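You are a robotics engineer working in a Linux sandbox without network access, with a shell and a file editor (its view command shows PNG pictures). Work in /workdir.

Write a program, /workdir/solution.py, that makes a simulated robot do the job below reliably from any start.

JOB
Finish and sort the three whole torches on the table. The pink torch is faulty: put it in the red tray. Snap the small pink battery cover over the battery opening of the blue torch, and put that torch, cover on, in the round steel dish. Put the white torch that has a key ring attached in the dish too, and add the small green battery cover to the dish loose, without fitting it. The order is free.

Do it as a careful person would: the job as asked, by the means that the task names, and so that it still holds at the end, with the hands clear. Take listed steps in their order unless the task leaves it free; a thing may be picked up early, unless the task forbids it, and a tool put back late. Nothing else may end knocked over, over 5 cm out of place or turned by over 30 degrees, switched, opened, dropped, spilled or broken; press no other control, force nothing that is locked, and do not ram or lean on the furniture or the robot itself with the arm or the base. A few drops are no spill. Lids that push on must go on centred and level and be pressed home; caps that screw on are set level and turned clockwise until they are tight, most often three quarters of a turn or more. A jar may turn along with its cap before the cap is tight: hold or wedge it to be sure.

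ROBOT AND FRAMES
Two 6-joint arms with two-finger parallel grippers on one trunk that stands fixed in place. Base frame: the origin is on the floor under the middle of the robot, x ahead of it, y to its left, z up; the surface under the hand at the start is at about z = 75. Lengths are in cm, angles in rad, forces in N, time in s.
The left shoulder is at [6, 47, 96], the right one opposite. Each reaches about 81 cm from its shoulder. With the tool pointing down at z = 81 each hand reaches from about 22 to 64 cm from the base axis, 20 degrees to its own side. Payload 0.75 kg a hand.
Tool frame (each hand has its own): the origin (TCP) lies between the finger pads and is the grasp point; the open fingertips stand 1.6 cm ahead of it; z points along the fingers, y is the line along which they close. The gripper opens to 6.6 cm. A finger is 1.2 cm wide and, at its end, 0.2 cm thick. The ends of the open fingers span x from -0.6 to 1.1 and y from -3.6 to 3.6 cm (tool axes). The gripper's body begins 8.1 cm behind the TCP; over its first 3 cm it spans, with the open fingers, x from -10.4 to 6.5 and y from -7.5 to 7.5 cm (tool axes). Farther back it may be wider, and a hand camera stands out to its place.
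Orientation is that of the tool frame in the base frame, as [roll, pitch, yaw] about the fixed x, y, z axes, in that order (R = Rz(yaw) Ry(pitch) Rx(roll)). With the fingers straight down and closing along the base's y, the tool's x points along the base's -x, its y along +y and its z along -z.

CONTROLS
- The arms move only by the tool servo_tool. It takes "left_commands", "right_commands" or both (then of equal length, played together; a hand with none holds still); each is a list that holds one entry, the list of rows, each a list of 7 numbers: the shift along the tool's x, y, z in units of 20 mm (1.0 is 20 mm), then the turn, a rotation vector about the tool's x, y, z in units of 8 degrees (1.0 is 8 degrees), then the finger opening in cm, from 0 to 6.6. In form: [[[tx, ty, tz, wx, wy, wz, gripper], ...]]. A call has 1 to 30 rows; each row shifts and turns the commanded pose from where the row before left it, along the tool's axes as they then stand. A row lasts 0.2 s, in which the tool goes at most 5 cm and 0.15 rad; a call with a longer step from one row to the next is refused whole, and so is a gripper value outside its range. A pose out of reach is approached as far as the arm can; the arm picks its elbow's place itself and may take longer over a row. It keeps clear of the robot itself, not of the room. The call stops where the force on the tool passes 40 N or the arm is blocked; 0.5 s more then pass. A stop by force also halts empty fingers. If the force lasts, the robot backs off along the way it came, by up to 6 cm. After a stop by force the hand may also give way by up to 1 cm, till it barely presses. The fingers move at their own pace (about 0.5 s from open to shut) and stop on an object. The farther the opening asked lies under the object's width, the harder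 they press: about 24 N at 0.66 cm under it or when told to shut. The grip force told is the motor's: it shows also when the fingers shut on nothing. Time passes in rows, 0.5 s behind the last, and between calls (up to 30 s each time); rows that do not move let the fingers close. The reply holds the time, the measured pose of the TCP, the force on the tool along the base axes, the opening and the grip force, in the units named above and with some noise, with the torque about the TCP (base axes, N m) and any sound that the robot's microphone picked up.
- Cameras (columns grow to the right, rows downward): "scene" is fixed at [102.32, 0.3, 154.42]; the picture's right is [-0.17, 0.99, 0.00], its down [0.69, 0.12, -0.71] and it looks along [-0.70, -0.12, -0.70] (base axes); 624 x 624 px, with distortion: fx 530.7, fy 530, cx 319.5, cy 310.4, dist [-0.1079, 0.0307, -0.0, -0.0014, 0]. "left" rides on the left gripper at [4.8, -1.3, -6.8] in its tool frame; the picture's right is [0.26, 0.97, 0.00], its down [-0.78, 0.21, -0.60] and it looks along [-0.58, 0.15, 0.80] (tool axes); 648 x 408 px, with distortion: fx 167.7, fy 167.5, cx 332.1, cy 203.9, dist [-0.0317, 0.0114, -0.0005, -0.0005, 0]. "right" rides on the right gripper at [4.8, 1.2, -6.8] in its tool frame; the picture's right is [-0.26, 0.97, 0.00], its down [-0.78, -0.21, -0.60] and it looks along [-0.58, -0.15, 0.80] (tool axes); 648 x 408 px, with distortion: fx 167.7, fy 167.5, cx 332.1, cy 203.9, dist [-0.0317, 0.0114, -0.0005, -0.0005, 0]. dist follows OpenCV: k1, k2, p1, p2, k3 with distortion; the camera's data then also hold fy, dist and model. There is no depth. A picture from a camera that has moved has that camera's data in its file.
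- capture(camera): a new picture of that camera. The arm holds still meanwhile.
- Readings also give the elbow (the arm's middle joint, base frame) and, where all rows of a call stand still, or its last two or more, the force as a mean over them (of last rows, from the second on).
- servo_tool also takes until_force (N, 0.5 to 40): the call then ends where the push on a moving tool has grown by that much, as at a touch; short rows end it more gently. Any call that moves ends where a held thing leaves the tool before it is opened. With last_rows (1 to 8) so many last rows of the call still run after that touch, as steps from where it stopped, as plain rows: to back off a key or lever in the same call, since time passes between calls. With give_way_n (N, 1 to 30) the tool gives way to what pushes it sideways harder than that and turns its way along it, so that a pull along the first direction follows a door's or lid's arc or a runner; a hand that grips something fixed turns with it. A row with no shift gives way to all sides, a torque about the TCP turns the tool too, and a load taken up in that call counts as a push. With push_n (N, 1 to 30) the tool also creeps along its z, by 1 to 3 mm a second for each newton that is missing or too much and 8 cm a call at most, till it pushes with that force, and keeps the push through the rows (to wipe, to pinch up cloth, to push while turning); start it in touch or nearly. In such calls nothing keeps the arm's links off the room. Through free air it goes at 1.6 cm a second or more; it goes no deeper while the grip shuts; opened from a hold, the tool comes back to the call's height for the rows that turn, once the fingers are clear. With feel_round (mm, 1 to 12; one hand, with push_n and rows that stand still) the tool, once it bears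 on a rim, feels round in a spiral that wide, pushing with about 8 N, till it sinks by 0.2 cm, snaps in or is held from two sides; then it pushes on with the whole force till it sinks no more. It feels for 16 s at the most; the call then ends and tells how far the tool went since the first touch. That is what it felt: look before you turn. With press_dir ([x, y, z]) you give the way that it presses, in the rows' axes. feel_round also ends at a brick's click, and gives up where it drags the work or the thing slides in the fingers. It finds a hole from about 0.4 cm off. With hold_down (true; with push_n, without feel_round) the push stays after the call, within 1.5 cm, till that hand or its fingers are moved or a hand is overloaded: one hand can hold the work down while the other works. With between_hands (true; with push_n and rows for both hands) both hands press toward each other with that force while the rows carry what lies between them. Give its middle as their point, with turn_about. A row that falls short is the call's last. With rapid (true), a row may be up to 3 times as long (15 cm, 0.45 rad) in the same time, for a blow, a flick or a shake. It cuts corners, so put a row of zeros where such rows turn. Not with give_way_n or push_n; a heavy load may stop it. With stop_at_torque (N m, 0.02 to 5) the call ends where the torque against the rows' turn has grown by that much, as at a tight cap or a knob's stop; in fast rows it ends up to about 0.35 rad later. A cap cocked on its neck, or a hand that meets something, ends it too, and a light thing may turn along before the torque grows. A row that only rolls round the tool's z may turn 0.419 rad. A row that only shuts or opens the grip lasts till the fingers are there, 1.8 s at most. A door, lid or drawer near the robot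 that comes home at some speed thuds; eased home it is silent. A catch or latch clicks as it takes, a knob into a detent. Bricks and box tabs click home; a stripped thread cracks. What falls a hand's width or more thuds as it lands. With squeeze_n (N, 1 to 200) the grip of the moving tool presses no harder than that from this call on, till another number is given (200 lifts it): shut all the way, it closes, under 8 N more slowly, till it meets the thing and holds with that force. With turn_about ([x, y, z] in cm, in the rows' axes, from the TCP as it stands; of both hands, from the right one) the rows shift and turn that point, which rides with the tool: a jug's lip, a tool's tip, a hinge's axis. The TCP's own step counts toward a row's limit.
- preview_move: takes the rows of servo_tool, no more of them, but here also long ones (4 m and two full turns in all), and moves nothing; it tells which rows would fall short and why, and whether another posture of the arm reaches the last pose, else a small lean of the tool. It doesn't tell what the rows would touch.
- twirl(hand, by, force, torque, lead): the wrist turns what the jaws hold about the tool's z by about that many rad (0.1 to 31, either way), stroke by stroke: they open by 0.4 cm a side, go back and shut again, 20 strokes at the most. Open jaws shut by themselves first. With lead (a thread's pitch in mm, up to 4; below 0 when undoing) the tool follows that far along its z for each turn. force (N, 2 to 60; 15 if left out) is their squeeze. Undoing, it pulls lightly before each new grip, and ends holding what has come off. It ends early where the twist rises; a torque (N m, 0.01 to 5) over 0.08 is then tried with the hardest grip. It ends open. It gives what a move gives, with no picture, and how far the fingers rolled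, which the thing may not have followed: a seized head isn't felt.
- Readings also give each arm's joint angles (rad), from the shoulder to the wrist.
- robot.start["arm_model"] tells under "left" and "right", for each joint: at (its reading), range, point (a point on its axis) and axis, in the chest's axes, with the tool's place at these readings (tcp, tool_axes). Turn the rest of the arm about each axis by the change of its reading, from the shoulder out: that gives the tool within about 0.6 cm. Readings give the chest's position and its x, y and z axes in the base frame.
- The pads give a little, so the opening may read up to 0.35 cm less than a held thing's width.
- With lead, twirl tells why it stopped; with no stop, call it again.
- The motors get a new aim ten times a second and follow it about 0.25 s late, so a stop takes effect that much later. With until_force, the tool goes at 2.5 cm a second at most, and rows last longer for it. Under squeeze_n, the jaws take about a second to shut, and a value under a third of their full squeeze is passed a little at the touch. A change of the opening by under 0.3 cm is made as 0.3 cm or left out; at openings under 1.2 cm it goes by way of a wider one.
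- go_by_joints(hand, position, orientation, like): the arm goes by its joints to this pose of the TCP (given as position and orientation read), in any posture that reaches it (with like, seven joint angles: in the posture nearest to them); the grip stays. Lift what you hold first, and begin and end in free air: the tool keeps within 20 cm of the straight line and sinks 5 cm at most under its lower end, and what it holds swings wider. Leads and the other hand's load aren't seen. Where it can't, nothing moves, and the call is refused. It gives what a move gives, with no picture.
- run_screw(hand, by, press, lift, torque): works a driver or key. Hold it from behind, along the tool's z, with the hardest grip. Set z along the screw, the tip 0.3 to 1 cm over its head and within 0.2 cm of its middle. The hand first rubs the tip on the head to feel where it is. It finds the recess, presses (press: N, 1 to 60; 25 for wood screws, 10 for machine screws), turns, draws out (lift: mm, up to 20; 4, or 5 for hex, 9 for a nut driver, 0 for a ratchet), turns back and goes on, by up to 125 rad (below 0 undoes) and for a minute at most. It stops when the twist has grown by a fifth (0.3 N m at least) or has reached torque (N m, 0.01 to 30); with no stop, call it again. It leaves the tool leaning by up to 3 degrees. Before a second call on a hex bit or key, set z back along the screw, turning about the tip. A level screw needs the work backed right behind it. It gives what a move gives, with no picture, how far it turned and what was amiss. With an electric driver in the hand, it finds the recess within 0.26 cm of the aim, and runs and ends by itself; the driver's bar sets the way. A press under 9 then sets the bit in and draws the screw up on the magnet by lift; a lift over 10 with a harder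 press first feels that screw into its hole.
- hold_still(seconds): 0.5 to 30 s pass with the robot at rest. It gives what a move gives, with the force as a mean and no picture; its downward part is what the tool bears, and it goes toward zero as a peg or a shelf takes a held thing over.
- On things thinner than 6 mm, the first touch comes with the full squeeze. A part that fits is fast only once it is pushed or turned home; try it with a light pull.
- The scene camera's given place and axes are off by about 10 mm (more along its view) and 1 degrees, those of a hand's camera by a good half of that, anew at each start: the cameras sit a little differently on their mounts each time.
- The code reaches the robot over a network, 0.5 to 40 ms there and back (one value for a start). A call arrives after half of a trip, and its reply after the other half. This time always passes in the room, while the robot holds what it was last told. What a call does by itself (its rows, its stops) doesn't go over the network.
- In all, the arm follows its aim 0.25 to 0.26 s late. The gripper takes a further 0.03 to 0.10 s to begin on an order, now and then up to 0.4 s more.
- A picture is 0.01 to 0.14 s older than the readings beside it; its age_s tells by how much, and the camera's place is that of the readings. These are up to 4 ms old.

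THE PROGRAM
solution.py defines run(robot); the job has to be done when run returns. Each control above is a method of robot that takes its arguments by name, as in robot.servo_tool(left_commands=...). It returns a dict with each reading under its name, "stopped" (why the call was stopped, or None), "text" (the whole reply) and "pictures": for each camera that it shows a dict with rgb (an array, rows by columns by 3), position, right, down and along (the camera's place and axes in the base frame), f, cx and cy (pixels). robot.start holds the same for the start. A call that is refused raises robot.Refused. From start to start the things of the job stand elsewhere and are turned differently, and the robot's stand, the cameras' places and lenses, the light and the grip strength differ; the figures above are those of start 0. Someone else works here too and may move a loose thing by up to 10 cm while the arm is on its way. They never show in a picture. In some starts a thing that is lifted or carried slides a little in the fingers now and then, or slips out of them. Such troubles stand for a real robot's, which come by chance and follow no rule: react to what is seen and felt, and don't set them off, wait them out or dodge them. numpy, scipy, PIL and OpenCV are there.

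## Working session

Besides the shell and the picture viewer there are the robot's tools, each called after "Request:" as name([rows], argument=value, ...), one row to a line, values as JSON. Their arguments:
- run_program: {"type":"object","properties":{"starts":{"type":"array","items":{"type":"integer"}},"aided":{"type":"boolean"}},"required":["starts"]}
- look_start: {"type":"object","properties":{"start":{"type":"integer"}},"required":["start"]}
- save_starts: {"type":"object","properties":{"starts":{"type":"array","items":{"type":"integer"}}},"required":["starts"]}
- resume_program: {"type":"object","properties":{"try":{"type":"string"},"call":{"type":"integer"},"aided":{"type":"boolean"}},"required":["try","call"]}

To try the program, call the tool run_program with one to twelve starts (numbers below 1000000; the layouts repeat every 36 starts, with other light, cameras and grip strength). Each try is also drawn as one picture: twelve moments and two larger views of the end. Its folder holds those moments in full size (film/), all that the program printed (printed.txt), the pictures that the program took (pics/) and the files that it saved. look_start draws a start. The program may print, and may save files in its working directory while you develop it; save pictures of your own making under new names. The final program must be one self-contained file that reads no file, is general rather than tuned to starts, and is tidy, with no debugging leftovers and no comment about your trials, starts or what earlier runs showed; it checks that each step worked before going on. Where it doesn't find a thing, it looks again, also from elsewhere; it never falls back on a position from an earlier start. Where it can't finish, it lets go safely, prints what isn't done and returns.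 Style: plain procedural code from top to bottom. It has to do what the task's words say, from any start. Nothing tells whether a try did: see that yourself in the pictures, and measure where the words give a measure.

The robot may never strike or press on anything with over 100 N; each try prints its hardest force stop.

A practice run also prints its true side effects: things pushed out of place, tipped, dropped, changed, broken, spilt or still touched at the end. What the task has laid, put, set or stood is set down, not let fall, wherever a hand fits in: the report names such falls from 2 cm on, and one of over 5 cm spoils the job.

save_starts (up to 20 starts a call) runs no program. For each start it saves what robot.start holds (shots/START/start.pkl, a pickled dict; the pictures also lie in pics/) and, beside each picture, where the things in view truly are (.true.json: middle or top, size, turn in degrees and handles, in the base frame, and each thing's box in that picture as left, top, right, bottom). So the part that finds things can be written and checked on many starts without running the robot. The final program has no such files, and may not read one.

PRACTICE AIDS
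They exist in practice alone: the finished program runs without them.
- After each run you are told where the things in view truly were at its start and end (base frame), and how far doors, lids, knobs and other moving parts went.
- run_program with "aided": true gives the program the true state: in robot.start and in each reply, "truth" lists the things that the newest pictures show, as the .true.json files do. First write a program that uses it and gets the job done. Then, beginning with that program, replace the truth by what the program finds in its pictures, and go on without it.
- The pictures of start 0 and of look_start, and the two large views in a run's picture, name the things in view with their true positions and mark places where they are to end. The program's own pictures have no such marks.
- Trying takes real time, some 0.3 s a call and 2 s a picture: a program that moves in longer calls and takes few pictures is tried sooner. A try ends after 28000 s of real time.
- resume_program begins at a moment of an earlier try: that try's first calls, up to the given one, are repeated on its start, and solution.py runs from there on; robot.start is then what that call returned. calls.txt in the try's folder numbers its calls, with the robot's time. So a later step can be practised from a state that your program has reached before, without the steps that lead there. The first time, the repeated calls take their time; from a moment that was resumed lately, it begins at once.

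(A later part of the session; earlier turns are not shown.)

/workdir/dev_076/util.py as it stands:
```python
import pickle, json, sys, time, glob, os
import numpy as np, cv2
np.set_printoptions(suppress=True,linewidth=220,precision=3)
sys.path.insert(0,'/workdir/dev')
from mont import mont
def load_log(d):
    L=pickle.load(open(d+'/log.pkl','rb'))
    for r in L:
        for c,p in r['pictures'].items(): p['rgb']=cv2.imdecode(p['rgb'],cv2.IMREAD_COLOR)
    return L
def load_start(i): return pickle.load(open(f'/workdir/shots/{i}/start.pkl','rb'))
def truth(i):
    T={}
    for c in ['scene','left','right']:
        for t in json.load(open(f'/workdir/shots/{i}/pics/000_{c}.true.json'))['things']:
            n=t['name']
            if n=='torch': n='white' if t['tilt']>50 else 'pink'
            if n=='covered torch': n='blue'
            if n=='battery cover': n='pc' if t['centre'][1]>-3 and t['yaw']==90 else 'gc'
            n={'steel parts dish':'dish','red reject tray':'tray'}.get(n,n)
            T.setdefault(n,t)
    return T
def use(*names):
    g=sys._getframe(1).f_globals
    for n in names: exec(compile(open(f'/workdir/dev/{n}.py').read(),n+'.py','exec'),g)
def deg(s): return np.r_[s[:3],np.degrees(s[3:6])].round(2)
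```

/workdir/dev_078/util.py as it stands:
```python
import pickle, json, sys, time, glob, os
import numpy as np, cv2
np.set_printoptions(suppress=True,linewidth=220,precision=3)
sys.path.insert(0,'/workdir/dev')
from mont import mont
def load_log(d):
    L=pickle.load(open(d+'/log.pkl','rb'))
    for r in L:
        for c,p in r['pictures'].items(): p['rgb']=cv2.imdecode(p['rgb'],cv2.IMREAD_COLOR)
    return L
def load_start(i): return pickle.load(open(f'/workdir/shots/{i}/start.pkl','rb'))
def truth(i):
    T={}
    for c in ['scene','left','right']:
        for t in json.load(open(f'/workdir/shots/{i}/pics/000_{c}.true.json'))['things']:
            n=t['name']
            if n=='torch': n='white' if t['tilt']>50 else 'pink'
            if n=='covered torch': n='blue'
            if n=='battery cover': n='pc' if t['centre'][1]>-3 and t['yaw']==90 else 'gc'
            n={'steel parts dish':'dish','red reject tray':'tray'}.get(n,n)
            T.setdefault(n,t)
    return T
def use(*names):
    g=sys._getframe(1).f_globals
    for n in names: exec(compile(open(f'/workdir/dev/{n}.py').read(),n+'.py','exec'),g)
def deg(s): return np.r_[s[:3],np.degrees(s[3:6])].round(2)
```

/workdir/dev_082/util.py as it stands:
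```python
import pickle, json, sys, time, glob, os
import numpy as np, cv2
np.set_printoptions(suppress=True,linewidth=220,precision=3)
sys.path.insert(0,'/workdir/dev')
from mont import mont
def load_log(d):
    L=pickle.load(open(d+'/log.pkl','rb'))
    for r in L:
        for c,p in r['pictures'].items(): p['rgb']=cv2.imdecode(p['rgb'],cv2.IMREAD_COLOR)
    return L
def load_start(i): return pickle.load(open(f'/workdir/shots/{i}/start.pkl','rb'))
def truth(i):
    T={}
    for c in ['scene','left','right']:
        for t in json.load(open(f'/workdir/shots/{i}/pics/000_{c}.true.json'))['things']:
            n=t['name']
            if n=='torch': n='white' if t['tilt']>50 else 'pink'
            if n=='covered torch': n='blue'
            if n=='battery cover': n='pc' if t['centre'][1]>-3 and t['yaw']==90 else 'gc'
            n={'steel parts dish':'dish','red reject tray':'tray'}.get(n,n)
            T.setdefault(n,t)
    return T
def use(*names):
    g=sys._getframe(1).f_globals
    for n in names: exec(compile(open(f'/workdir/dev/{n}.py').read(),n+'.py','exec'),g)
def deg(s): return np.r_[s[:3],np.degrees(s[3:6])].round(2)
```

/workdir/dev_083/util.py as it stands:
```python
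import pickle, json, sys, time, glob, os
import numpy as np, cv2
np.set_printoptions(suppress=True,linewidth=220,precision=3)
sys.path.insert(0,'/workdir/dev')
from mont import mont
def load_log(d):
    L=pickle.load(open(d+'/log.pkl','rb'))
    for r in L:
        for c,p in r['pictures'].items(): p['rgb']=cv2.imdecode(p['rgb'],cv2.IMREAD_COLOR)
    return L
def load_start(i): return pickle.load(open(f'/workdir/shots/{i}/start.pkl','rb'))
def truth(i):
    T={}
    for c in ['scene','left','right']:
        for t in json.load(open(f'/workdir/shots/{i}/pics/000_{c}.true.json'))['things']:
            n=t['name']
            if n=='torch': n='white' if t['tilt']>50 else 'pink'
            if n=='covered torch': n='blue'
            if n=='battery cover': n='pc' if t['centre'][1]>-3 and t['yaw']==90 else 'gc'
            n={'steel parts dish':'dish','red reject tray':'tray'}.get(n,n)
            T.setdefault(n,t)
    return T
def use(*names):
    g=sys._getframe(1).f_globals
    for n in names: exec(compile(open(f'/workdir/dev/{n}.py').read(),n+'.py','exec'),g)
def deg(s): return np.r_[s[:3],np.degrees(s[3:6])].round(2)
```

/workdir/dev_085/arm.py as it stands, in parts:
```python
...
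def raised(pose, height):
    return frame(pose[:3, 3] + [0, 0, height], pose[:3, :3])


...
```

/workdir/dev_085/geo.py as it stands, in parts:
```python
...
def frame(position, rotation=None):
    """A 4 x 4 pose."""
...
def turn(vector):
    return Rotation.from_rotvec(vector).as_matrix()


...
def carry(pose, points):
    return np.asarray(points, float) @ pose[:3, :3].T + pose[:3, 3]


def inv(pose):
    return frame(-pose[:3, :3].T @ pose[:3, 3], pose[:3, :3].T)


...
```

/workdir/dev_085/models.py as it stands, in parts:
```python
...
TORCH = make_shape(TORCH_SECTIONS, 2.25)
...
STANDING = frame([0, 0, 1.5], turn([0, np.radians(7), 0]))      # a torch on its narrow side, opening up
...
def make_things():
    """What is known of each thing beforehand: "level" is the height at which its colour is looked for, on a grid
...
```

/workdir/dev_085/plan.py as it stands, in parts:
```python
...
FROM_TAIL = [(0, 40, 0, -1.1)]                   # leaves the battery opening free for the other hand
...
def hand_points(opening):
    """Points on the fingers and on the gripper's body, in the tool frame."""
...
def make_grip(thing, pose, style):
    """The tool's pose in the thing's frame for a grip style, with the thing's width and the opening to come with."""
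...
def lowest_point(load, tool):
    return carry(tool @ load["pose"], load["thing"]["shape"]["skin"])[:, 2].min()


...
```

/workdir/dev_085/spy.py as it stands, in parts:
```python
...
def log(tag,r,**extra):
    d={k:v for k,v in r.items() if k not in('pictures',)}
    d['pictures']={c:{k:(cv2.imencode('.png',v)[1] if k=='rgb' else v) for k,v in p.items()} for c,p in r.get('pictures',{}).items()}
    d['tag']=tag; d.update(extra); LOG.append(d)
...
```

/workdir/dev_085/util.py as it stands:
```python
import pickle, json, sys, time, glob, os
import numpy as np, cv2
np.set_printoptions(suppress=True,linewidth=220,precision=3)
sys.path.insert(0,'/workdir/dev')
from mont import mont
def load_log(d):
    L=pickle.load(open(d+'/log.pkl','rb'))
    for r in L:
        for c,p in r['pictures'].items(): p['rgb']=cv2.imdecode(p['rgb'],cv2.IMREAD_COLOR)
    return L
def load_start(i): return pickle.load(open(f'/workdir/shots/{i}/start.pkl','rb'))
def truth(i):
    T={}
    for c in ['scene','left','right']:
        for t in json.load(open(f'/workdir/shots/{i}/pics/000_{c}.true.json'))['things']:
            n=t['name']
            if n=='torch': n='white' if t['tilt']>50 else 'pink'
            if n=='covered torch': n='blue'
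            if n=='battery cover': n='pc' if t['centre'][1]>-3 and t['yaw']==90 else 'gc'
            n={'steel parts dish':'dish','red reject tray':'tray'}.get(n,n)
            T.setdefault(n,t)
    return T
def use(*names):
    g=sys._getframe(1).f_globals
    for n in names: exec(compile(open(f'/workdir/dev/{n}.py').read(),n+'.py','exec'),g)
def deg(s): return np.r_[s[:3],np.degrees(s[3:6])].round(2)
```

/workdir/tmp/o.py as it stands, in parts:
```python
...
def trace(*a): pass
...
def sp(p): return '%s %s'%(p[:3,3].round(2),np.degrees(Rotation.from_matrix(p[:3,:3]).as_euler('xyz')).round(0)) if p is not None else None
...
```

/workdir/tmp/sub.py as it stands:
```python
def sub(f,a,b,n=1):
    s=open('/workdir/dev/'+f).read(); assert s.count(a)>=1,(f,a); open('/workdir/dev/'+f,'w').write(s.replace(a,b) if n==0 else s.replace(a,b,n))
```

```bash
cd /workdir && cat dev/plan.py; cat tmp/o.py; cat tmp/clear.py
```

```text
# ---------------------------------------------------------------- planning grips and places
# A grip style is (bearing, pitch, roll, place): the way from the thing's +x in which the hand's camera lies, the
# lean of the fingers toward the thing's +x and toward its +y (all in degrees), and the x at which they take it.

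BY_THE_HEAD = [(bearing, pitch, side * roll, place + 0.005 * abs(pitch))       # clear of the torch's button
               for bearing, place in ((0, 2.4), (180, 2.2)) for pitch in (0, 15, -15, 30, -30)
               for side, roll in [(1, 0), *product((1, -1), (8, 15, 21, 26, 30, 34, 38, 42))]]
BY_THE_EDGES = [*product((0, 180), (0, 12, -12, 24, -24), [0], [-0.2])]
FROM_TAIL = [(0, 40, 0, -1.1)]                   # leaves the battery opening free for the other hand
FROM_SQUARE_END = [(180, -24, 0, -0.2)]          # faces that grip
UPENDING = [*product([0], (24, 32, 40, 83), [0], [-1.1])]  # grips in which a torch can be stood on its lens
OVERTURNING = [(180, -40, 0, 0.6), (0, 40, 0, -0.6)]       # grips in which a cover can be stood on end
HOVER = 9.0                                      # how far back the hand looks before it takes a thing
CARRY = 4.7                                      # height of a carried thing's lowest point
FLOOR = 0.4                                      # height of the vessels' floors
OUT_OF_REACH = 100.0                             # the cost of a pose that can't be had
MIDDLE = np.array([32.0, -2.0])                  # both arms reach here with ease
TRUNK_EDGE = np.array([17.5, 83.3])              # x and z of the upper front edge of the robot's trunk
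COLUMN = 11.0                                    # radius of the column under a shoulder
GUARDED = [(x * (1 + 0.25 * back), y * (4.9 + 0.17 * back), -back)     # what the robot keeps free round the fingers
           for back, x, y in product((1, 3, 5, 7), (-1, 1), (-1, 1))]


def hand_points(opening):
    """Points on the fingers and on the gripper's body, in the tool frame."""
    fingers = [(x, side * (opening / 2 + y), TIP - back) for back in np.arange(0, 9.7, 0.6) for side in (-1, 1)
               for x in np.linspace(-0.5 - min(0.35 * back, 2), 0.5 + 0.17 * back, 3)
               for y in (0, min(0.2 + 0.45 * back, 3))]
    rail = [(x, y, -8.1) for x in (-4, -2, 0, 2.5) for y in np.linspace(-7.5, 7.5, 11)]
    housing = [(x, y, -8.1) for x in np.linspace(-10.4, 6.5, 13) for y in np.linspace(-3, 3, 5)]
    housing += [(-10.4, y, z) for z in (-9.5, -11) for y in np.linspace(-3, 3, 5)]
    return np.array(fingers + rail + housing)


def rest_of(thing, pose):
    """The way of resting that comes nearest to a pose; for a torch on its lens, standing."""
    if thing["flat"]:
        return HOLLOW_UP if is_hollow_up(pose) else DOME_UP
    return STANDING if is_on_lens(pose) else max(thing["rests"], key=lambda rest: rest[2, :3] @ pose[2, :3])


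def make_grip(thing, pose, style):
    """The tool's pose in the thing's frame for a grip style, with the thing's width and the opening to come with."""
    rest = rest_of(thing, pose)
    bearing, pitch, roll = np.radians(style[:3])
    facing = turn([roll, 0, 0]) @ hand(np.zeros(3), bearing + np.pi, [pitch, 0])[:3, :3]
    tool = frame(carry(rest, [style[3], 0, 0.12]), facing)
    skin = carry(inv(tool) @ rest, thing["shape"]["skin"])
    width = np.ptp(skin[np.abs(skin[:, 0]) < 0.8, 1])
    opening = width + 1.4 - abs(roll)
    tool = backed(tool, 0.7)
    lowest = carry(tool, [(x, y * (opening / 2 + 0.2), TIP) for x in (-0.5, 0.5) for y in (-1, 1)])[:, 2].min()
    tool = backed(tool, max((0 if thing["flat"] else 0.25 - 0.4 * abs(roll)) - lowest, 0) / -tool[2, 2])
    return {"tool": inv(rest) @ tool, "width": width, "opening": opening, "rest": rest, "style": style,
            "cost": 1.5 * pitch ** 2 + 10 * roll ** 2}


def is_within(thing, vessel):
    """Whether a thing is known to be over a vessel's floor, give or take less than half its width."""
    if thing["pose"] is None or vessel["pose"] is None:
        return False
    spot = carry(inv(vessel["pose"]), thing["pose"][:3, 3])[:2]
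    return cv2.pointPolygonTest(vessel["shape"]["floor"], spot.tolist(), True) > -0.15 * thing["length"]


def obstacles(world, besides, target=None):
    """A search tree over the known things and the hands that hold one, besides one thing.
    A vessel counts as filled to its rim unless it is the target or has that thing in it."""
    clouds = [np.zeros((1, 3))]
    for thing in world["things"].values():
        if thing["pose"] is not None and thing is not besides:
            clouds.append(carry(thing["pose"], thing["shape"]["skin"]))
            if "mouth" in thing["shape"] and thing is not target and not is_within(besides, thing):
                clouds.append(carry(thing["pose"], thing["shape"]["mouth"]))
    for arm in world["arms"]:
        if arm["load"] and arm["load"]["thing"] is not besides:
            clouds.append(carry(tool_pose(arm), hand_points(arm["opening"])))
    return cKDTree(np.vstack(clouds))


def crowding(tree, points, margin):
    """The cost of points that come within a margin of the obstacles; the closest one counts most."""
    closeness = np.maximum(1 - tree.query(points, distance_upper_bound=margin)[0] / margin, 0)
    return float((closeness ** 2).sum() + 12 * closeness.max() ** 3)


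def pose_cost(arm, pose, points, tree):
    """How awkward a tool pose is: far out, crowded, near the robot's own body, or with the gripper's body over
    the table's outskirts."""
    body = carry(pose, points)
    guarded = np.vstack([body, carry(pose, GUARDED)])
    off_robot = min(np.linalg.norm(np.maximum(guarded[:, ::2] - TRUNK_EDGE, 0), axis=1).min(),
                    np.linalg.norm(guarded[:, :2] - shoulder(arm), axis=1).min() - COLUMN)
    if stretch(arm, pose) > 0.985 or off_robot < 0.4 or body[points[:, 2] < -2, 2].min() < TABLE + 0.8:
        return OUT_OF_REACH
    outlying = np.linalg.norm(carry(pose, [-10, 0, -8])[:2] - MIDDLE) - np.linalg.norm(pose[:2, 3] - MIDDLE)
    return ((max(stretch(arm, pose) - 0.89, 0) / 0.06) ** 2 + 2 * max(2.7 - off_robot, 0) ** 2
            + 0.02 * (outlying + 16) + crowding(tree, body, 1.0))


def cheapest(options):
    """Of (cost, pairs of an arm and a tool pose, anything) the cheapest whose poses the joints can take, or None."""
    for option in sorted((option for option in options if option[0] < OUT_OF_REACH), key=lambda option: option[0]):
        if all(joints_for(arm, pose) is not None for arm, pose in option[1]):
            return option
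    return None


def approach(arm, tool, points, tree):
    """The cost of taking a thing with the tool at a pose, and the poses that the arm needs for it."""
    cost = 0
    for back in (0, HOVER / 2, HOVER):
        cost = max(cost, pose_cost(arm, backed(tool, back), points, tree)) if cost < OUT_OF_REACH else cost
    return cost, [(arm, tool), (arm, backed(tool, HOVER)), (arm, raised(tool, CARRY))]


def best_grip(arm, thing, styles, tree):
    """The cost of the best of these styles for taking a thing, and that grip. A fumble counts against a style."""
    options = []
    for style in UPENDING if styles is BY_THE_HEAD and is_on_lens(thing["pose"]) else styles:
        grip = make_grip(thing, thing["pose"], style)
        cost, needs = approach(arm, thing["pose"] @ grip["tool"], hand_points(grip["opening"]), tree)
        options.append((cost + grip["cost"] + 2.5 * thing["fumbles"].count((arm["side"], style)), needs, grip))
    best = cheapest(options)
    return (best[0], best[2]) if best else (OUT_OF_REACH, None)


def lowest_point(load, tool):
    return carry(tool @ load["pose"], load["thing"]["shape"]["skin"])[:, 2].min()


def table_places(world, thing, rest, yaws=ALL_ROUND[::2], next_step=lambda pose, tree: (0, [])):
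    """Options for a thing's pose on free spots in front of the robot; next_step tells the cost of what is to
    follow there, and the tool poses that it needs."""
    tree, places = obstacles(world, thing), []
    for spot in level_grid((28, -20), (7, 17), 2.0, TABLE).reshape(-1, 3):
        room = tree.query(spot + [0, 0, 2])[0]
        for yaw in yaws if room > 0.5 * thing["length"] + 1.2 else ():
            pose = on_table(*spot[:2], yaw) @ rest
            cost, needs = next_step(pose, tree)
            places.append((cost + 0.04 * np.linalg.norm(spot[:2] - MIDDLE) + 0.2 * max(7 - room, 0), needs, pose))
    return [place for place in places if place[0] < OUT_OF_REACH]


def places_to_take(world, thing, rest, arm, style):
    """Options for a thing's pose at which an arm can then take it in a style, even if it turns a little."""
    grip = make_grip(thing, rest, style)
    points = hand_points(grip["opening"] + 1)

    def taking(pose, tree):
        costs, needs = zip(*(approach(arm, nudged(pose, [0, 0, 0, 0, 0, swing]) @ grip["tool"], points, tree)
                             for swing in (0, -0.4, 0.4)))
        return max(costs), sum(needs, [])

    return table_places(world, thing, rest, ALL_ROUND, taking)


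def place_on_table(world, arm, places):
    """The one of these places at which the arm best sets its load down, or None."""
    load = arm["load"]
    tree, points, options = obstacles(world, load["thing"]), hand_points(arm["opening"] + 2), []
    for cost, needs, pose in places:
        tool = pose @ inv(load["pose"])
        own_cost, own_needs = approach(arm, tool, points, tree)
        turning = np.linalg.norm(gap(tool_pose(arm), tool)[3:])
        options.append((cost + own_cost + 0.1 * turning, own_needs + needs, pose))
    best = cheapest(options)
    return best[2] if best else None


def place_in_vessel(world, arm, vessel, aside):
    """The tool pose for setting the load down in a vessel, pointing away from the arm and `aside` (cm) of the
    middle, or None where the arm doesn't reach it."""
    load = arm["load"]
    tree, points, options = obstacles(world, load["thing"], vessel), hand_points(arm["opening"] + 0.6), []
    middle = vessel["pose"][:2, 3]
    outward = middle - shoulder(arm)
    outward /= np.linalg.norm(outward)
    across = np.array([-outward[1], outward[0]])
    yaw, lean = yaw_and_lean(load["rest"] @ load["tool"])
    for swing in ALL_ROUND:
        for kept, extra in ((1, 0), (0.65, 0), (0.3, 0), (0.3, 0.15), (0.3, 0.3), (0, 0), (0, 0.45)):
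            tool = hand(np.zeros(3), yaw + swing, kept * turn([0, 0, swing])[:2, :2] @ lean + extra * outward)
            pose = tool @ load["pose"]
            height = TABLE + FLOOR + 0.2 - lowest_point(load, tool)
            fall = height + pose[2, 3] - TABLE - FLOOR - load["thing"]["level"]
            turning = abs(wrapped(yaw + swing - yaw_and_lean(tool_pose(arm))[0]))
            astray = 3 * (pose[:2, 0] @ across) ** 2 + 0.15 * turning + 1.5 * max(fall - 0.4, 0) ** 2
            for step in ((0, 0), (0.8, 0), (-0.8, 0), (0, 0.6), (0, -0.6)) if astray < 6 else ():
                spot = middle + step[0] * outward + (aside + step[1]) * across
                tool = frame([*(spot - pose[:2, 3]), height], tool[:3, :3])
                cost = pose_cost(arm, tool, points, tree) + astray + 0.3 * np.linalg.norm(step)
                cost += 0.3 * crowding(tree, carry(tool @ load["pose"], load["thing"]["shape"]["skin"]), 0.5)
                options.append((cost, [(arm, tool), (arm, raised(tool, CARRY))], tool))
    best = cheapest(options)
    return best[2] if best else None
import sys,re,glob; sys.path.insert(0,'/workdir/dev')
from util import *
use('geo','kin','arm','reg','fing','shape','models','col','find','see','plan','act','job')
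def trace(*a): pass
_c={}
def runlog(d):
    if d not in _c:
        _c.clear(); _c[d]=(pickle.load(open(f'/workdir/runs/{d}/log.pkl','rb')),pickle.load(open(f'/workdir/runs/{d}/views.pkl','rb')))
    return _c[d]
def getview(d,n):
    L,V=runlog(d); cam,p=list(L[n]['pictures'].items())[0]; v=make_view(dict(p,rgb=cv2.imdecode(p['rgb'],cv2.IMREAD_COLOR)))
    v['pose']=V['map'][0]['pose'] if cam=='scene' else V['views'][n]['pose']; return v
def parse(l):
    x=list(map(float,re.findall(r'-?[\d.]+',l[l.index('<'):l.index('>')]))); return frame(x[:3],Rotation.from_euler('xyz',x[3:],degrees=True).as_matrix())
def crop(v,img,pt,w=60,size=300,poses=(),shape=None):
    c=project(v,np.array(pt,float)); s=size/w
    M=np.float32([[s,0,size/2-s*c[0]],[0,s,size/2-s*c[1]]])
    if img.ndim==2: img=cv2.cvtColor(np.uint8(np.clip(img,0,255)),cv2.COLOR_GRAY2BGR)
    else: img=np.ascontiguousarray(img[...,::-1])
    o=cv2.warpAffine(img,M,(size,size),flags=cv2.INTER_CUBIC)
    for q,col in zip(poses,((0,255,255),(0,0,255),(0,255,0))):
        for p in project(v,carry(q,outline(shape,q,v)[:,:3])): cv2.circle(o,tuple(np.int32(M@[*p,1])),1,col,-1)
    return o
def sp(p): return '%s %s'%(p[:3,3].round(2),np.degrees(Rotation.from_matrix(p[:3,:3]).as_euler('xyz')).round(0)) if p is not None else None
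import warnings; warnings.filterwarnings("ignore",message="Gimbal")
import sys; sys.path.insert(0,'/workdir/tmp')
from o import *
import json,os
def offset(s):
    d=json.load(open(f'/workdir/shots/{s%36}/pics/000_scene.true.json')); d=d if isinstance(d,list) else d['things']
    w=[t['centre'] for t in d if t['name']=='torch' and t['centre'][0]>58 and t['centre'][1]<-15][0]
    return np.array([5*round((w[0]-64.9)/5),5*round((w[1]+22.9)/5),0])
BOX={'press':[((51,46,75),(65,52,95.5)),((60,47,75),(64,51,102)),((49,44,75),(67,54,77)),((52,53,95),(62,56,113))],'tumbler':[((74.8,-35.5,75),(82.6,-27.7,93.1))],'box':[((61.4,-43.3,75),(72,-30.7,81.7))]}
def dist(P,boxes,off): return min(np.linalg.norm(np.maximum(np.maximum(np.array(a)+off-P,P-np.array(b)-off),0),axis=1).min() for a,b in boxes)
pts=np.vstack([hand_points(4),[(x,y,z) for x in(-4,0,4,6.5) for y in(-3,3) for z in(-12,-16,-20)]])
for d in sorted(sum([glob.glob(f'/workdir/runs/{b}_start*') for b in sys.argv[1:]],[])):
    if not os.path.exists(d+'/log.pkl'): continue
    L=pickle.load(open(d+'/log.pkl','rb')); off=offset(int(d.split('start')[1])); best={k:(99,) for k in BOX}; last=L[0]
    for n,r in enumerate(L):
        if r['tag']=='servo_tool':
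            for side in('left','right'):
                rows=r['args'].get(side+'_commands')
                if rows:
                    p=frame(last[side+'_position'],Rotation.from_euler('xyz',last[side+'_orientation']).as_matrix())
                    for w in rows[0]:
                        p=p@frame(2*np.array(w[:3]),turn(np.radians(8)*np.array(w[3:6])))
                        P=carry(p,pts)
                        for k in (['press'] if side=='left' else ['tumbler','box']):
                            best[k]=min(best[k],(round(dist(P,BOX[k],off),1),n,tuple(p[:3,3].round())))
        if 'left_position' in r: last=r
    print(d.split('/')[-1],off[:2],*[f'{k} {v[0]} @{v[1]} {np.array(v[2])}' if v[0]<5 else '' for k,v in best.items()])
```

```bash
cd /workdir && cat dev/arm.py && cat > tmp/path.py <<'EOF'
import sys; sys.path.insert(0,'/workdir/tmp')
from o import *
d,side,a,b=sys.argv[1],sys.argv[2],int(sys.argv[3]),int(sys.argv[4])
L=pickle.load(open(f'/workdir/runs/{d}/log.pkl','rb'))
last=[r for r in L[:a] if 'left_position' in r][-1]
for n in range(a,b+1):
    r=L[n]
    if r['tag']=='servo_tool':
        rows=r['args'].get(side+'_commands')
        if rows:
            p=frame(last[side+'_position'],Rotation.from_euler('xyz',last[side+'_orientation']).as_matrix())
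            print(n,'from',sp(p))
            for k,w in enumerate(rows[0]):
                p=p@frame(2*np.array(w[:3]),turn(np.radians(8)*np.array(w[3:6])))
                P=carry(p,hand_points(2.2))
                if k%3==2: print('   ',k,sp(p),'low',P[np.argmin(P[:,2])].round(1), 'body low',P[-100:][np.argmin(P[-100:,2])].round(1))
            print('  ->',r[side+'_position'],np.degrees(r[side+'_orientation']).round(),r[side+'_force'],r['stopped'], np.round(r[side+'_joint angles'],2))
    if 'left_position' in r: last=r
EOF
python tmp/path.py 086_start2021 right 236 242
```

```text
# ---------------------------------------------------------------- moving an arm
# The joints are soft and have friction: a joint rests `sag` off its aim, and trails it by `band`
# against the way it last went. Both are learnt while moving and taken out of the commands.
# `drift` is the step from the pose that is read to where the hand camera shows the tool to be.

STRAIGHT_DOWN = np.diag([-1.0, 1.0, -1.0])
JOINT_STEP = np.array([0.05, 0.045, 0.06, 0.09, 0.09, 0.13])      # rad in one row
WIDE = 6.6


def make_arm(robot, side, sounds):
    chain = make_chain(robot.start, side)
    arm = {"robot": robot, "side": side, "chain": chain, "joints": chain["at"], "grip": WIDE, "drift": np.zeros(6),
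           "sag": np.array([0, 0.012, 0.005, 0, 0, 0]), "band": np.array([3, 17, 9, 7, 4, 3]) / 1000,
           "doubt": np.tile(np.diag([0.008, 0.004]) ** 2, (6, 1, 1)), "sounds": sounds, "load": None}
    take_readings(arm, robot.start)
    arm["aim"] = arm["read"]
    arm["mount"] = arm["given mount"] = inv(arm["read"]) @ make_view(robot.start["pictures"][side])["given"]
    return arm


def take_readings(arm, reply):
    side = arm["side"]
    arm["read"] = frame(reply[side + "_position"], Rotation.from_euler("xyz", reply[side + "_orientation"]).as_matrix())
    angles = np.array(reply[side + "_joint angles"])[arm["chain"]["real"]]
    solved = solve_joints(arm["chain"], arm["read"], angles)
    arm["joints"] = angles if solved is None else solved
    arm["opening"], arm["force"] = reply[side + "_opening"], np.array(reply[side + "_force"])


def tool_pose(arm):
    """Where the tool truly is."""
    return nudged(arm["read"], arm["drift"])


def hand(position, yaw, lean=(0, 0)):
    """A tool pose: fingers down and turned by yaw, then leant so that they point toward lean (x, y in rad)."""
    return frame(position, turn([lean[1], -lean[0], 0]) @ turn([0, 0, yaw]) @ STRAIGHT_DOWN)


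def yaw_and_lean(pose):
    along = pose[:3, 2]
    flat = np.linalg.norm(along[:2])
    lean = along[:2] / max(flat, 1e-9) * np.arctan2(flat, -along[2])
    upright = turn([-lean[1], lean[0], 0]) @ pose[:3, :3] @ STRAIGHT_DOWN
    return np.arctan2(upright[1, 0], upright[0, 0]), lean


def wrapped(angle):
    return (angle + np.pi) % (2 * np.pi) - np.pi


def raised(pose, height):
    return frame(pose[:3, 3] + [0, 0, height], pose[:3, :3])


def backed(pose, length):
    return pose @ frame([0, 0, -length])


def within_range(chain, angles, margin):
    return angles is not None and bool(np.all((angles > chain["range"][:, 0] + margin)
                                              & (angles < chain["range"][:, 1] - margin)))


def shoulder(arm):
    """Where the arm's upright axis stands."""
    return arm["chain"]["points"][0, :2]


def stretch(arm, pose):
    """How far the wrist is from the shoulder at a tool pose, as a share of the straight arm."""
    root, elbow, _, wrist = arm["chain"]["points"][1:5]
    back = carry(inv(arm["chain"]["tool"]), wrist)
    length = np.linalg.norm(elbow - root) + np.linalg.norm(wrist - elbow)
    return np.linalg.norm(carry(pose, back) - root) / length


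def is_untwisted(angles):
    """Whether the wrist is bent its usual way, clear of the straight posture in which it flips."""
    return angles[4] > 0.2 and abs(angles[3]) < 1.6


def joints_for(arm, pose):
    """The joint angles for a tool pose, or None where it is out of reach."""
    chain = arm["chain"]
    if stretch(arm, pose) > 0.985:
        return None
    outward = pose[:2, 3] - shoulder(arm)
    seed = np.array([np.arctan2(outward[1], outward[0]) * chain["axes"][0, 2], 0.5, 1.4, 0, 1.2, 0])
    upright = forward(chain, seed)
    seed[5] = wrapped(yaw_and_lean(pose)[0] - yaw_and_lean(upright[0])[0]) * np.sign(upright[1][5, 5])
    angles = solve_joints(chain, pose, seed)
    if angles is None or not is_untwisted(angles):
        return None
    angles[5] = wrapped(angles[5])
    margins = np.r_[[0.12] * 5, 0.05 + 0.08 / np.sin(angles[4])]        # a nearly straight wrist magnifies errors
    return angles if within_range(chain, angles, margins) else None


def joint_path(arm, start, angles, end, step):
    """Joint angles along the straight way between two read poses, with the wrist turning whichever
    way its range allows; None where there is no such way."""
    (yaw, lean), (end_yaw, end_lean) = yaw_and_lean(start), yaw_and_lean(end)
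    short = wrapped(end_yaw - yaw)
    for swing in (short, short - np.copysign(2 * np.pi, short)):
        count = int(np.ceil(max(np.linalg.norm(end[:3, 3] - start[:3, 3]) / step, abs(swing) / 0.12,
                                np.linalg.norm(end_lean - lean) / 0.07, 1)))
        path = [angles]
        for part in np.arange(1, count + 1) / count:
            pose = hand(start[:3, 3] + part * (end[:3, 3] - start[:3, 3]), yaw + part * swing,
                        lean + part * (end_lean - lean))
            solved = solve_joints(arm["chain"], pose, path[-1])
            if not (within_range(arm["chain"], solved, 0.01) or part < 0.2 and solved is not None):
                break
            pieces = int(np.ceil(max(np.max(np.abs(solved - path[-1]) / JOINT_STEP), 1)))
            path += list(np.linspace(path[-1], solved, pieces + 1)[1:])
        else:
            return path[1:]
    return None


def rows_between(start, aims, grip):
    """servo_tool rows that take the commanded pose through the aims, and the pose after each row."""
    rows, poses = [], []
    for aim in aims:
        whole = gap(start, aim)
        count = int(np.ceil(max(np.linalg.norm(whole[:3]) / 4.8, np.linalg.norm(whole[3:]) / 0.145, 1)))
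        for _ in range(count):
            step = start[:3, :3].T @ (whole / count).reshape(2, 3).T
            rows.append([*map(float, step[:, 0] / 2), *map(float, step[:, 1] / np.radians(8)), float(grip)])
            start = nudged(start, whole / count)
            poses.append(start)
    return rows, poses


def send(arm, aims, **options):
    """Commands the aims one after the other; tells whether all were played."""
    rows, poses = rows_between(arm["aim"], aims, arm["grip"])
    for first in range(0, len(rows), 30):
        try:
            reply = arm["robot"].servo_tool(**{arm["side"] + "_commands": [rows[first:first + 30]]}, **options)
        except arm["robot"].Refused:
            return False
        take_readings(arm, reply)
        arm["aim"] = poses[:first + 30][-1]
        arm["sounds"] += [line for line in reply["text"].splitlines() if line.startswith("heard")]
        if reply["stopped"] or "out of reach" in reply["text"]:
            arm["aim"] = arm["read"] if reply["stopped"] else forward(arm["chain"], arm["joints"] - arm["sag"])[0]
            arm["doubt"][:, 0, 0] += 0.01 ** 2
            return False
    return True


def follow(arm, path):
    """Leads the joints along a path, ahead by their friction, then eases the aims to where they rest."""
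    start, anchor, way, aims = arm["joints"], arm["joints"], np.zeros(6), []
    for angles in path:
        moving = np.abs(angles - anchor) > 0.0008
        way = np.where(moving, np.sign(angles - anchor), way)
        anchor = np.where(moving, angles, anchor)
        led = angles - arm["sag"] + way * arm["band"]
        aims.append(forward(arm["chain"], led)[0])
    if not send(arm, aims + [aims[-1]] * 3 + [forward(arm["chain"], path[-1] - arm["sag"])[0]]):
        return False
    travel = min(np.abs(path[-1] - start)[:5].max(), 0.5)
    arm["doubt"] += np.diag([0.02 * travel + 0.0005, 0.004 * travel + 0.0002]) ** 2
    for joint in np.flatnonzero(way):
        sight, doubt = np.array([1, -way[joint]]), arm["doubt"][joint]
        surprise = arm["joints"][joint] - path[-1][joint]
        gain = doubt @ sight / (sight @ doubt @ sight + 0.002 ** 2)
        arm["sag"][joint] += gain[0] * surprise
        arm["band"][joint] = max(arm["band"][joint] + gain[1] * surprise, 0.001)
        doubt -= np.outer(gain, sight @ doubt)
    return True


def move(arm, *poses, step=2.0):
    """Takes the tool through true poses in straight lines; tells whether it got through."""
    start, path = arm["read"], [arm["joints"]]
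    for pose in poses:
        end = nudged(pose, -arm["drift"])
        piece = joint_path(arm, start, path[-1], end, step)
        if piece is None:
            return False
        start, path = end, path + piece
    return follow(arm, path[1:])


def settle(arm, pose, tolerance=0.08, moves=3):
    """Moves to a pose again and again until the readings agree with it; tells whether the moves got through."""
    for _ in range(moves):
        if not move(arm, pose):
            return False
        if np.linalg.norm(gap(tool_pose(arm), pose)[:3]) < tolerance:
            break
    return True


def creep(arm, pose):
    """Edges down to a nearby pose in small corrections, which friction upsets least."""
    for _ in range(12):
        miss = gap(tool_pose(arm), pose)
        if np.linalg.norm(miss[:2]) < 0.05 and miss[2] > -0.12:
            return
        step = np.r_[0.5 * miss[:2], np.clip(0.6 * miss[2], -0.2, 0.15), 0.15 * miss[3:]]
        if not send(arm, [nudged(arm["aim"], step)]):
            return


def relax(arm):
    """Stops pushing on whatever the tool touches."""
    follow(arm, [arm["joints"]])


def set_grip(arm, opening, squeeze=200):
    """Opens or shuts the fingers, with the arm at rest."""
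    arm["grip"] = min(opening, WIDE)
    if not send(arm, [arm["aim"]] * (3 if squeeze > 8 else 8), squeeze_n=squeeze):
        relax(arm)
240 from [28.83 -6.74 76.63] [175. -39.  99.]
    2 [28.92 -6.45 80.12] [174. -40.  99.] low [27.7 -5.9 78.5] body low [ 27.2 -19.8  79.3]
    5 [28.86 -6.52 82.55] [174. -40.  99.] low [27.6 -6.  80.9] body low [ 27.2 -19.9  81.8]
    8 [29.67 -7.66 82.61] [158. -32. 124.] low [28.8 -7.5 80.7] body low [ 31.6 -21.   82.5]
    11 [30.36 -8.73 82.67] [150. -20. 143.] low [30.  -8.8 80.6] body low [ 35.7 -21.1  84.2]
    14 [31.05 -9.82 82.73] [147.  -7. 160.] low [ 31.2 -10.1  80.6] body low [ 27.6 -20.   85.4]
    17 [ 31.74 -10.9   82.8 ] [148.   7. 176.] low [ 31.5 -11.2  80.7] body low [ 28.2 -21.3  85.5]
    20 [ 32.43 -11.99  82.86] [ 155.   18. -166.] low [ 32.7 -12.4  80.8] body low [ 31.4 -22.8  86. ]
    23 [ 33.12 -13.08  82.93] [ 166.   26. -145.] low [ 33.9 -13.6  81. ] body low [ 28.6 -22.2  86.5]
    26 [ 33.82 -14.17  83.  ] [ 179.   28. -122.] low [ 35.1 -14.6  81.3] body low [ 31.4 -23.9  87.1]
    29 [ 34.52 -15.26  83.07] [-168.   24.  -99.] low [ 33.7 -14.8  81.2] body low [ 28.5 -23.4  87. ]
  -> [34.27, -15.39, 81.86] [-169.   23.  -99.] [7.7, 9.6, -8.4] None [ 0.82  0.3   0.    2.14  0.22  0.26 -0.76]
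241 from [ 34.27 -15.39  81.86] [-169.   23.  -99.]
    2 [ 34.98 -16.48  81.94] [-160.   15.  -79.] low [ 34.3 -16.6  79.9] body low [ 26.1 -22.1  86.1]
    5 [ 35.66 -17.6   82.  ] [-156.    5.  -60.] low [ 35.4 -18.2  80. ] body low [ 28.2 -25.1  86.1]
    8 [ 36.37 -18.69  82.09] [-156.   -7.  -43.] low [ 35.8 -18.9  80.1] body low [ 27.7 -24.5  86.1]
    11 [ 37.08 -19.77  82.19] [-161.  -17.  -24.] low [ 36.9 -20.4  80.2] body low [ 24.  -20.   85.5]
    14 [ 37.79 -20.85  82.28] [-170.  -25.   -3.] low [ 38.  -21.9  80.4] body low [ 25.  -24.6  84.7]
    17 [ 38.5  -21.92  82.38] [177. -28.  20.] low [ 38.4 -20.7  80.7] body low [ 25.2 -23.2  84.5]
    20 [ 38.5  -21.92  82.38] [177. -28.  20.] low [ 38.4 -20.7  80.7] body low [ 25.2 -23.2  84.5]
  -> [38.54, -21.85, 82.64] [177. -28.  20.] [0.6, 2.4, -2.6] None [ 0.77  0.26  0.    2.19 -0.79  0.34 -2.01]
```

```bash
cd /workdir && grep -nE "put in blue|stands dish" runs/086_start2023/trace.txt | cut -c1-150; cat > tmp/dip.py <<'EOF'
import sys; sys.path.insert(0,'/workdir/tmp')
from o import *
T=make_things()
# lowest point of the carried blue torch along the commanded rows after the snap
for d in sorted(sum([glob.glob(f'/workdir/runs/{b}_start*') for b in sys.argv[1:]],[])):
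    try: L=pickle.load(open(d+'/log.pkl','rb'))
    except Exception: continue
    tr=open(d+'/trace.txt').read().splitlines()
    n0=[int(l.split()[0]) for l in tr if 'put in blue' in l]
    if not n0: continue
    n0=n0[0]; g=make_grip(T['blue torch'],STANDING,FROM_TAIL[0]); skin=carry(inv(g['tool']),TORCH['skin'])
    last=[r for r in L[:n0+1] if 'left_position' in r][-1]; low=(99,); rows_n=0
    for n in range(n0+1,n0+4):
        r=L[n]
        if r['tag']!='servo_tool': break
        rows=r['args'].get('right_commands')
        if not rows: break
        if n==n0+1: p=frame(last['right_position'],Rotation.from_euler('xyz',last['right_orientation']).as_matrix()); z0=carry(p,skin)[:,2].min()
        for k,w in enumerate(rows[0]):
            p=p@frame(2*np.array(w[:3]),turn(np.radians(8)*np.array(w[3:6]))); rows_n+=1
            P=carry(p,skin)
            if rows_n>7: low=min(low,(round(P[:,2].min()-z0,1),tuple(P[np.argmin(P[:,2])].round(1))))
    print(d.split('/')[-1],rows_n,low[0],np.array(low[1:]),'end',round(P[:,2].min()-z0,1))
EOF
python tmp/dip.py 086
```

```text
47:69   stands dish 0.52 [-0.04  0.05]
72:97   stands dish 0.39 [-0.05  0.05]
157:269 put in blue torch <[ 37.72 -19.25  78.96] [180. -26.  15.]>
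158:272   stands dish 0.04 [ 0.46 -0.32]
159:273   stands dish 0.09 [0.28 0.65]
161:275 put in blue torch <[ 43.47 -21.98  78.96] [180. -26.  45.]>
162:278   stands dish 0.62 [0.   0.01]
086_start2016 30 4.2 [[ 46.3 -14.1  79.5]] end 5.1
086_start2019 26 4.3 [[42.2 -4.7 80. ]] end 5.4
086_start2020 29 4.3 [[42.7 -8.9 79.2]] end 5.1
086_start2021 52 3.7 [[ 32.1 -11.7  77.9]] end 5.8
086_start2022 41 4.1 [[ 37.6 -13.1  78.7]] end 5.5
086_start2023 52 3.5 [[ 31.  -10.1  78.1]] end 5.1
086_start2024 23 4.8 [[42.6 -7.1 79.7]] end 5.4
086_start2025 26 4.5 [[ 42.4 -10.4  78.8]] end 5.6
086_start2026 29 4.8 [[34.6 -8.7 79.3]] end 5.9
086_start2027 23 4.2 [[ 50.  -21.8  79.4]] end 5.1
086_start2028 20 4.6 [[ 50.  -17.3  79.3]] end 5.6
086_start2029 30 4.3 [[40.1 -9.3 79.7]] end 5.3
```

```bash
cd /workdir/tmp && cat > ed.py <<'EOF'
from sub import sub
sub('arm.py','''def joint_path(arm, start, angles, end, step):
    """Joint angles along the straight way between two read poses, with the wrist turning whichever
    way its range allows; None where there is no such way."""
''','''def lowest_point(load, tool):
    return carry(tool @ load["pose"], load["thing"]["shape"]["skin"])[:, 2].min()


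def joint_path(arm, start, angles, end, step):
    """Joint angles along the straight way between two read poses, with the wrist turning whichever way its
    range allows and the hand rising where that would make its load dip; None where there is no such way."""
    load = arm["load"]
''')
sub('arm.py','''                        lean + part * (end_lean - lean))
''','''                        lean + part * (end_lean - lean))
            if load:
                level = (1 - part) * lowest_point(load, start) + part * lowest_point(load, end)
                pose = raised(pose, max(level - lowest_point(load, pose), 0))
''')
sub('plan.py','''def lowest_point(load, tool):
    return carry(tool @ load["pose"], load["thing"]["shape"]["skin"])[:, 2].min()


''','')
EOF
python ed.py; cd .. && ./mk.sh && cat dev/models.py | head -120; grep -n "dangle" dev/*.py
```

```text
# ---------------------------------------------------------------- the things

# Cross-sections (x, half width, bottom, top) in cm. A torch's x runs from its tail to its lens and its z
# through the battery opening; a cover's x runs from its round end, with the screw hole, to its square end.
TORCH_SECTIONS = [(-3.15, 0.1, -0.18, 0.19), (-3.0, 0.5, -0.66, 0.83), (-2.6, 0.84, -1.16, 1.33),
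                  (-2.0, 1.07, -1.44, 1.64), (-1.2, 1.18, -1.52, 1.76), (-0.4, 1.17, -1.54, 1.74),
                  (0.3, 1.06, -1.35, 1.5), (0.8, 1.03, -1.0, 1.21), (1.3, 1.145, -1.0, 1.27),
                  (2.2, 1.3, -1.11, 1.37), (3.15, 1.3, -1.3, 1.44)]
COVER_SECTIONS = [(-1.8, 0.03, 0.01, 0.07), (-1.7, 0.33, -0.03, 0.2), (-1.4, 0.52, -0.04, 0.25),
                  (-0.8, 0.62, -0.1, 0.36), (0.0, 0.635, -0.1, 0.38), (1.0, 0.615, -0.08, 0.35),
                  (1.65, 0.57, -0.04, 0.29), (1.8, 0.35, -0.04, 0.23)]
OPENING = [(-1.777, 0.414, 1.53), (-0.169, 0.414, 1.53), (-0.169, -0.414, 1.53), (-1.777, -0.414, 1.53)]
TORCH = make_shape(TORCH_SECTIONS, 2.25)
OPEN_TORCH = make_shape(TORCH_SECTIONS, 2.25, OPENING)
COVER = make_shape(COVER_SECTIONS, 2.6)
COVER_TOP = 0.38
SEAT = frame([-1.02, 0, 1.6])                                   # the fitted cover in the torch's frame
UPSIDE_DOWN = frame([0, 0, 0.2], turn([np.pi, 0, 0]))           # a torch rolled over in its own frame


def on_table(x, y, yaw):
    return frame([x, y, TABLE], turn([0, 0, yaw]))


def heading(pose):
    return np.arctan2(pose[1, 0], pose[0, 0])


def is_on_lens(pose):
    return pose[2, 0] < -0.7


def is_lying(pose):
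    return abs(pose[2, 1]) > 0.7


def is_hollow_up(pose):
    return pose[2, 2] < 0


# Images in which a thing stands out from what is round it.

def bright_blue(view):
    return view["rgb"][..., 2].astype(np.float32)


def blueness(view):
    red, _, blue = view["rgb"].astype(np.float32).transpose(2, 0, 1)
    return blue + 1.5 * np.maximum(blue - red, 0)


def pinkness(view):
    return view["rgb"].astype(np.float32) @ np.float32([1.5, -3, 1.5])


def redness(view):
    return view["rgb"].astype(np.float32) @ np.float32([1, -1, 0])


def circle(radius, z):
    return [(radius * np.cos(angle), radius * np.sin(angle), z) for angle in np.arange(36) * np.pi / 18]


def oblong(length, width, z):
    return [(x * length / 2, y * width / 2, z) for x, y in ((1, 1), (-1, 1), (-1, -1), (1, -1))]


DISH = make_vessel(circle(5.95, 3.3), circle(4.55, 0.1), 0.4)
TRAY = make_vessel(oblong(11.7, 13.7, 3.4), oblong(10, 12, 0), 1.0)

# Ways of resting on the table.
STANDING = frame([0, 0, 1.5], turn([0, np.radians(7), 0]))      # a torch on its narrow side, opening up
LYING = [frame([0, 0, 1.2], turn([roll, 0, 0])) for roll in (1.7, -1.7)]
ON_LENS = frame([0, 0, 3.15], turn([0, np.pi / 2, 0]))
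DOME_UP, HOLLOW_UP = np.eye(4), frame([0, 0, 0.53], turn([np.pi, 0, 0]))
TIPPING = [frame([0, 0, 2.0], turn([0, pitch, 0]) @ HOLLOW_UP[:3, :3]) for pitch in (-1.8, 1.8)]     # past upright
ALL_ROUND = np.radians(np.arange(0, 360, 15))


def make_things():
    """What is known of each thing beforehand: "level" is the height at which its colour is looked for, on a grid
    of that "cell" size, "merit" the least score of a clear sighting, and "dangle" how far a key ring hangs
    below it. Its pose is None until it has been seen."""
    torch = {"shape": TORCH, "rests": [STANDING, *LYING], "yaws": ALL_ROUND, "length": 6.3, "level": 1.4, "cell": 0.22,
             "image": bright_blue, "flat": False, "merit": 0.71, "squeeze": 200, "dangle": 0}
    cover = {"shape": COVER, "rests": [DOME_UP], "yaws": ALL_ROUND, "length": 3.6, "level": 0.2, "cell": 0.16,
             "image": bright_blue, "flat": True, "merit": 0.74, "squeeze": 5, "dangle": 0}
    vessel = {"rests": [np.eye(4)], "level": 3.3, "cell": 0.3, "merit": 0.66}
    things = {"dish": {**vessel, "shape": DISH, "colour": "pale", "yaws": ALL_ROUND[:1], "length": 13,
                       "image": bright_blue, "rim share": 0.3},
              "tray": {**vessel, "shape": TRAY, "colour": "red", "yaws": ALL_ROUND[:12], "length": 17,
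                       "image": redness, "rim share": 0.55},
              "pink torch": dict(torch, colour="pink"),
              "white torch": dict(torch, colour="white", merit=0.78, dangle=3.0),
              "blue torch": dict(torch, colour="blue", shape=OPEN_TORCH, image=blueness,
                                 rests=[STANDING, *LYING, ON_LENS]),
              "pink cover": dict(cover, colour="pink"), "green cover": dict(cover, colour="green")}
    return {name: dict(thing, name=name, pose=None, origin=None, vessel=None, misses=[], fumbles=[])
            for name, thing in things.items()}
dev/act.py:225:    level = TABLE + CARRY + arm["load"]["thing"]["dangle"]
dev/models.py:84:    of that "cell" size, "merit" the least score of a clear sighting, and "dangle" how far a key ring hangs
dev/models.py:87:             "image": bright_blue, "flat": False, "merit": 0.71, "squeeze": 200, "dangle": 0}
dev/models.py:89:             "image": bright_blue, "flat": True, "merit": 0.74, "squeeze": 5, "dangle": 0}
dev/models.py:96:              "white torch": dict(torch, colour="white", merit=0.78, dangle=3.0),
```

```bash
cd /workdir && grep -E " lost " runs/0[6-8]*/trace.txt | grep -v cover | cut -c1-120; echo; grep -E " lost " runs/0[6-8]*/trace.txt | awk '{print $3,$4}' | sort | uniq -c; ls -d runs/0[6-8]* | wc -l; grep -hE "  down 2.7" runs/08[2-6]*/trace.txt | awk '{gsub(/[\[\]]/," "); print $6}' | sort -n | awk '{a[NR]=$1} END{print a[1],a[int(NR/10)],a[int(NR/2)],a[int(NR*0.9)],a[NR]}'
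```

```text
runs/070_start19/trace.txt:96 lost white torch 0.0
runs/084_start2010/trace.txt:148 lost blue torch 0.0

      1 blue torch
     12 green cover
     36 pink cover
      1 white torch
125
-0.28 -0.14 0. 0.1 0.38
```

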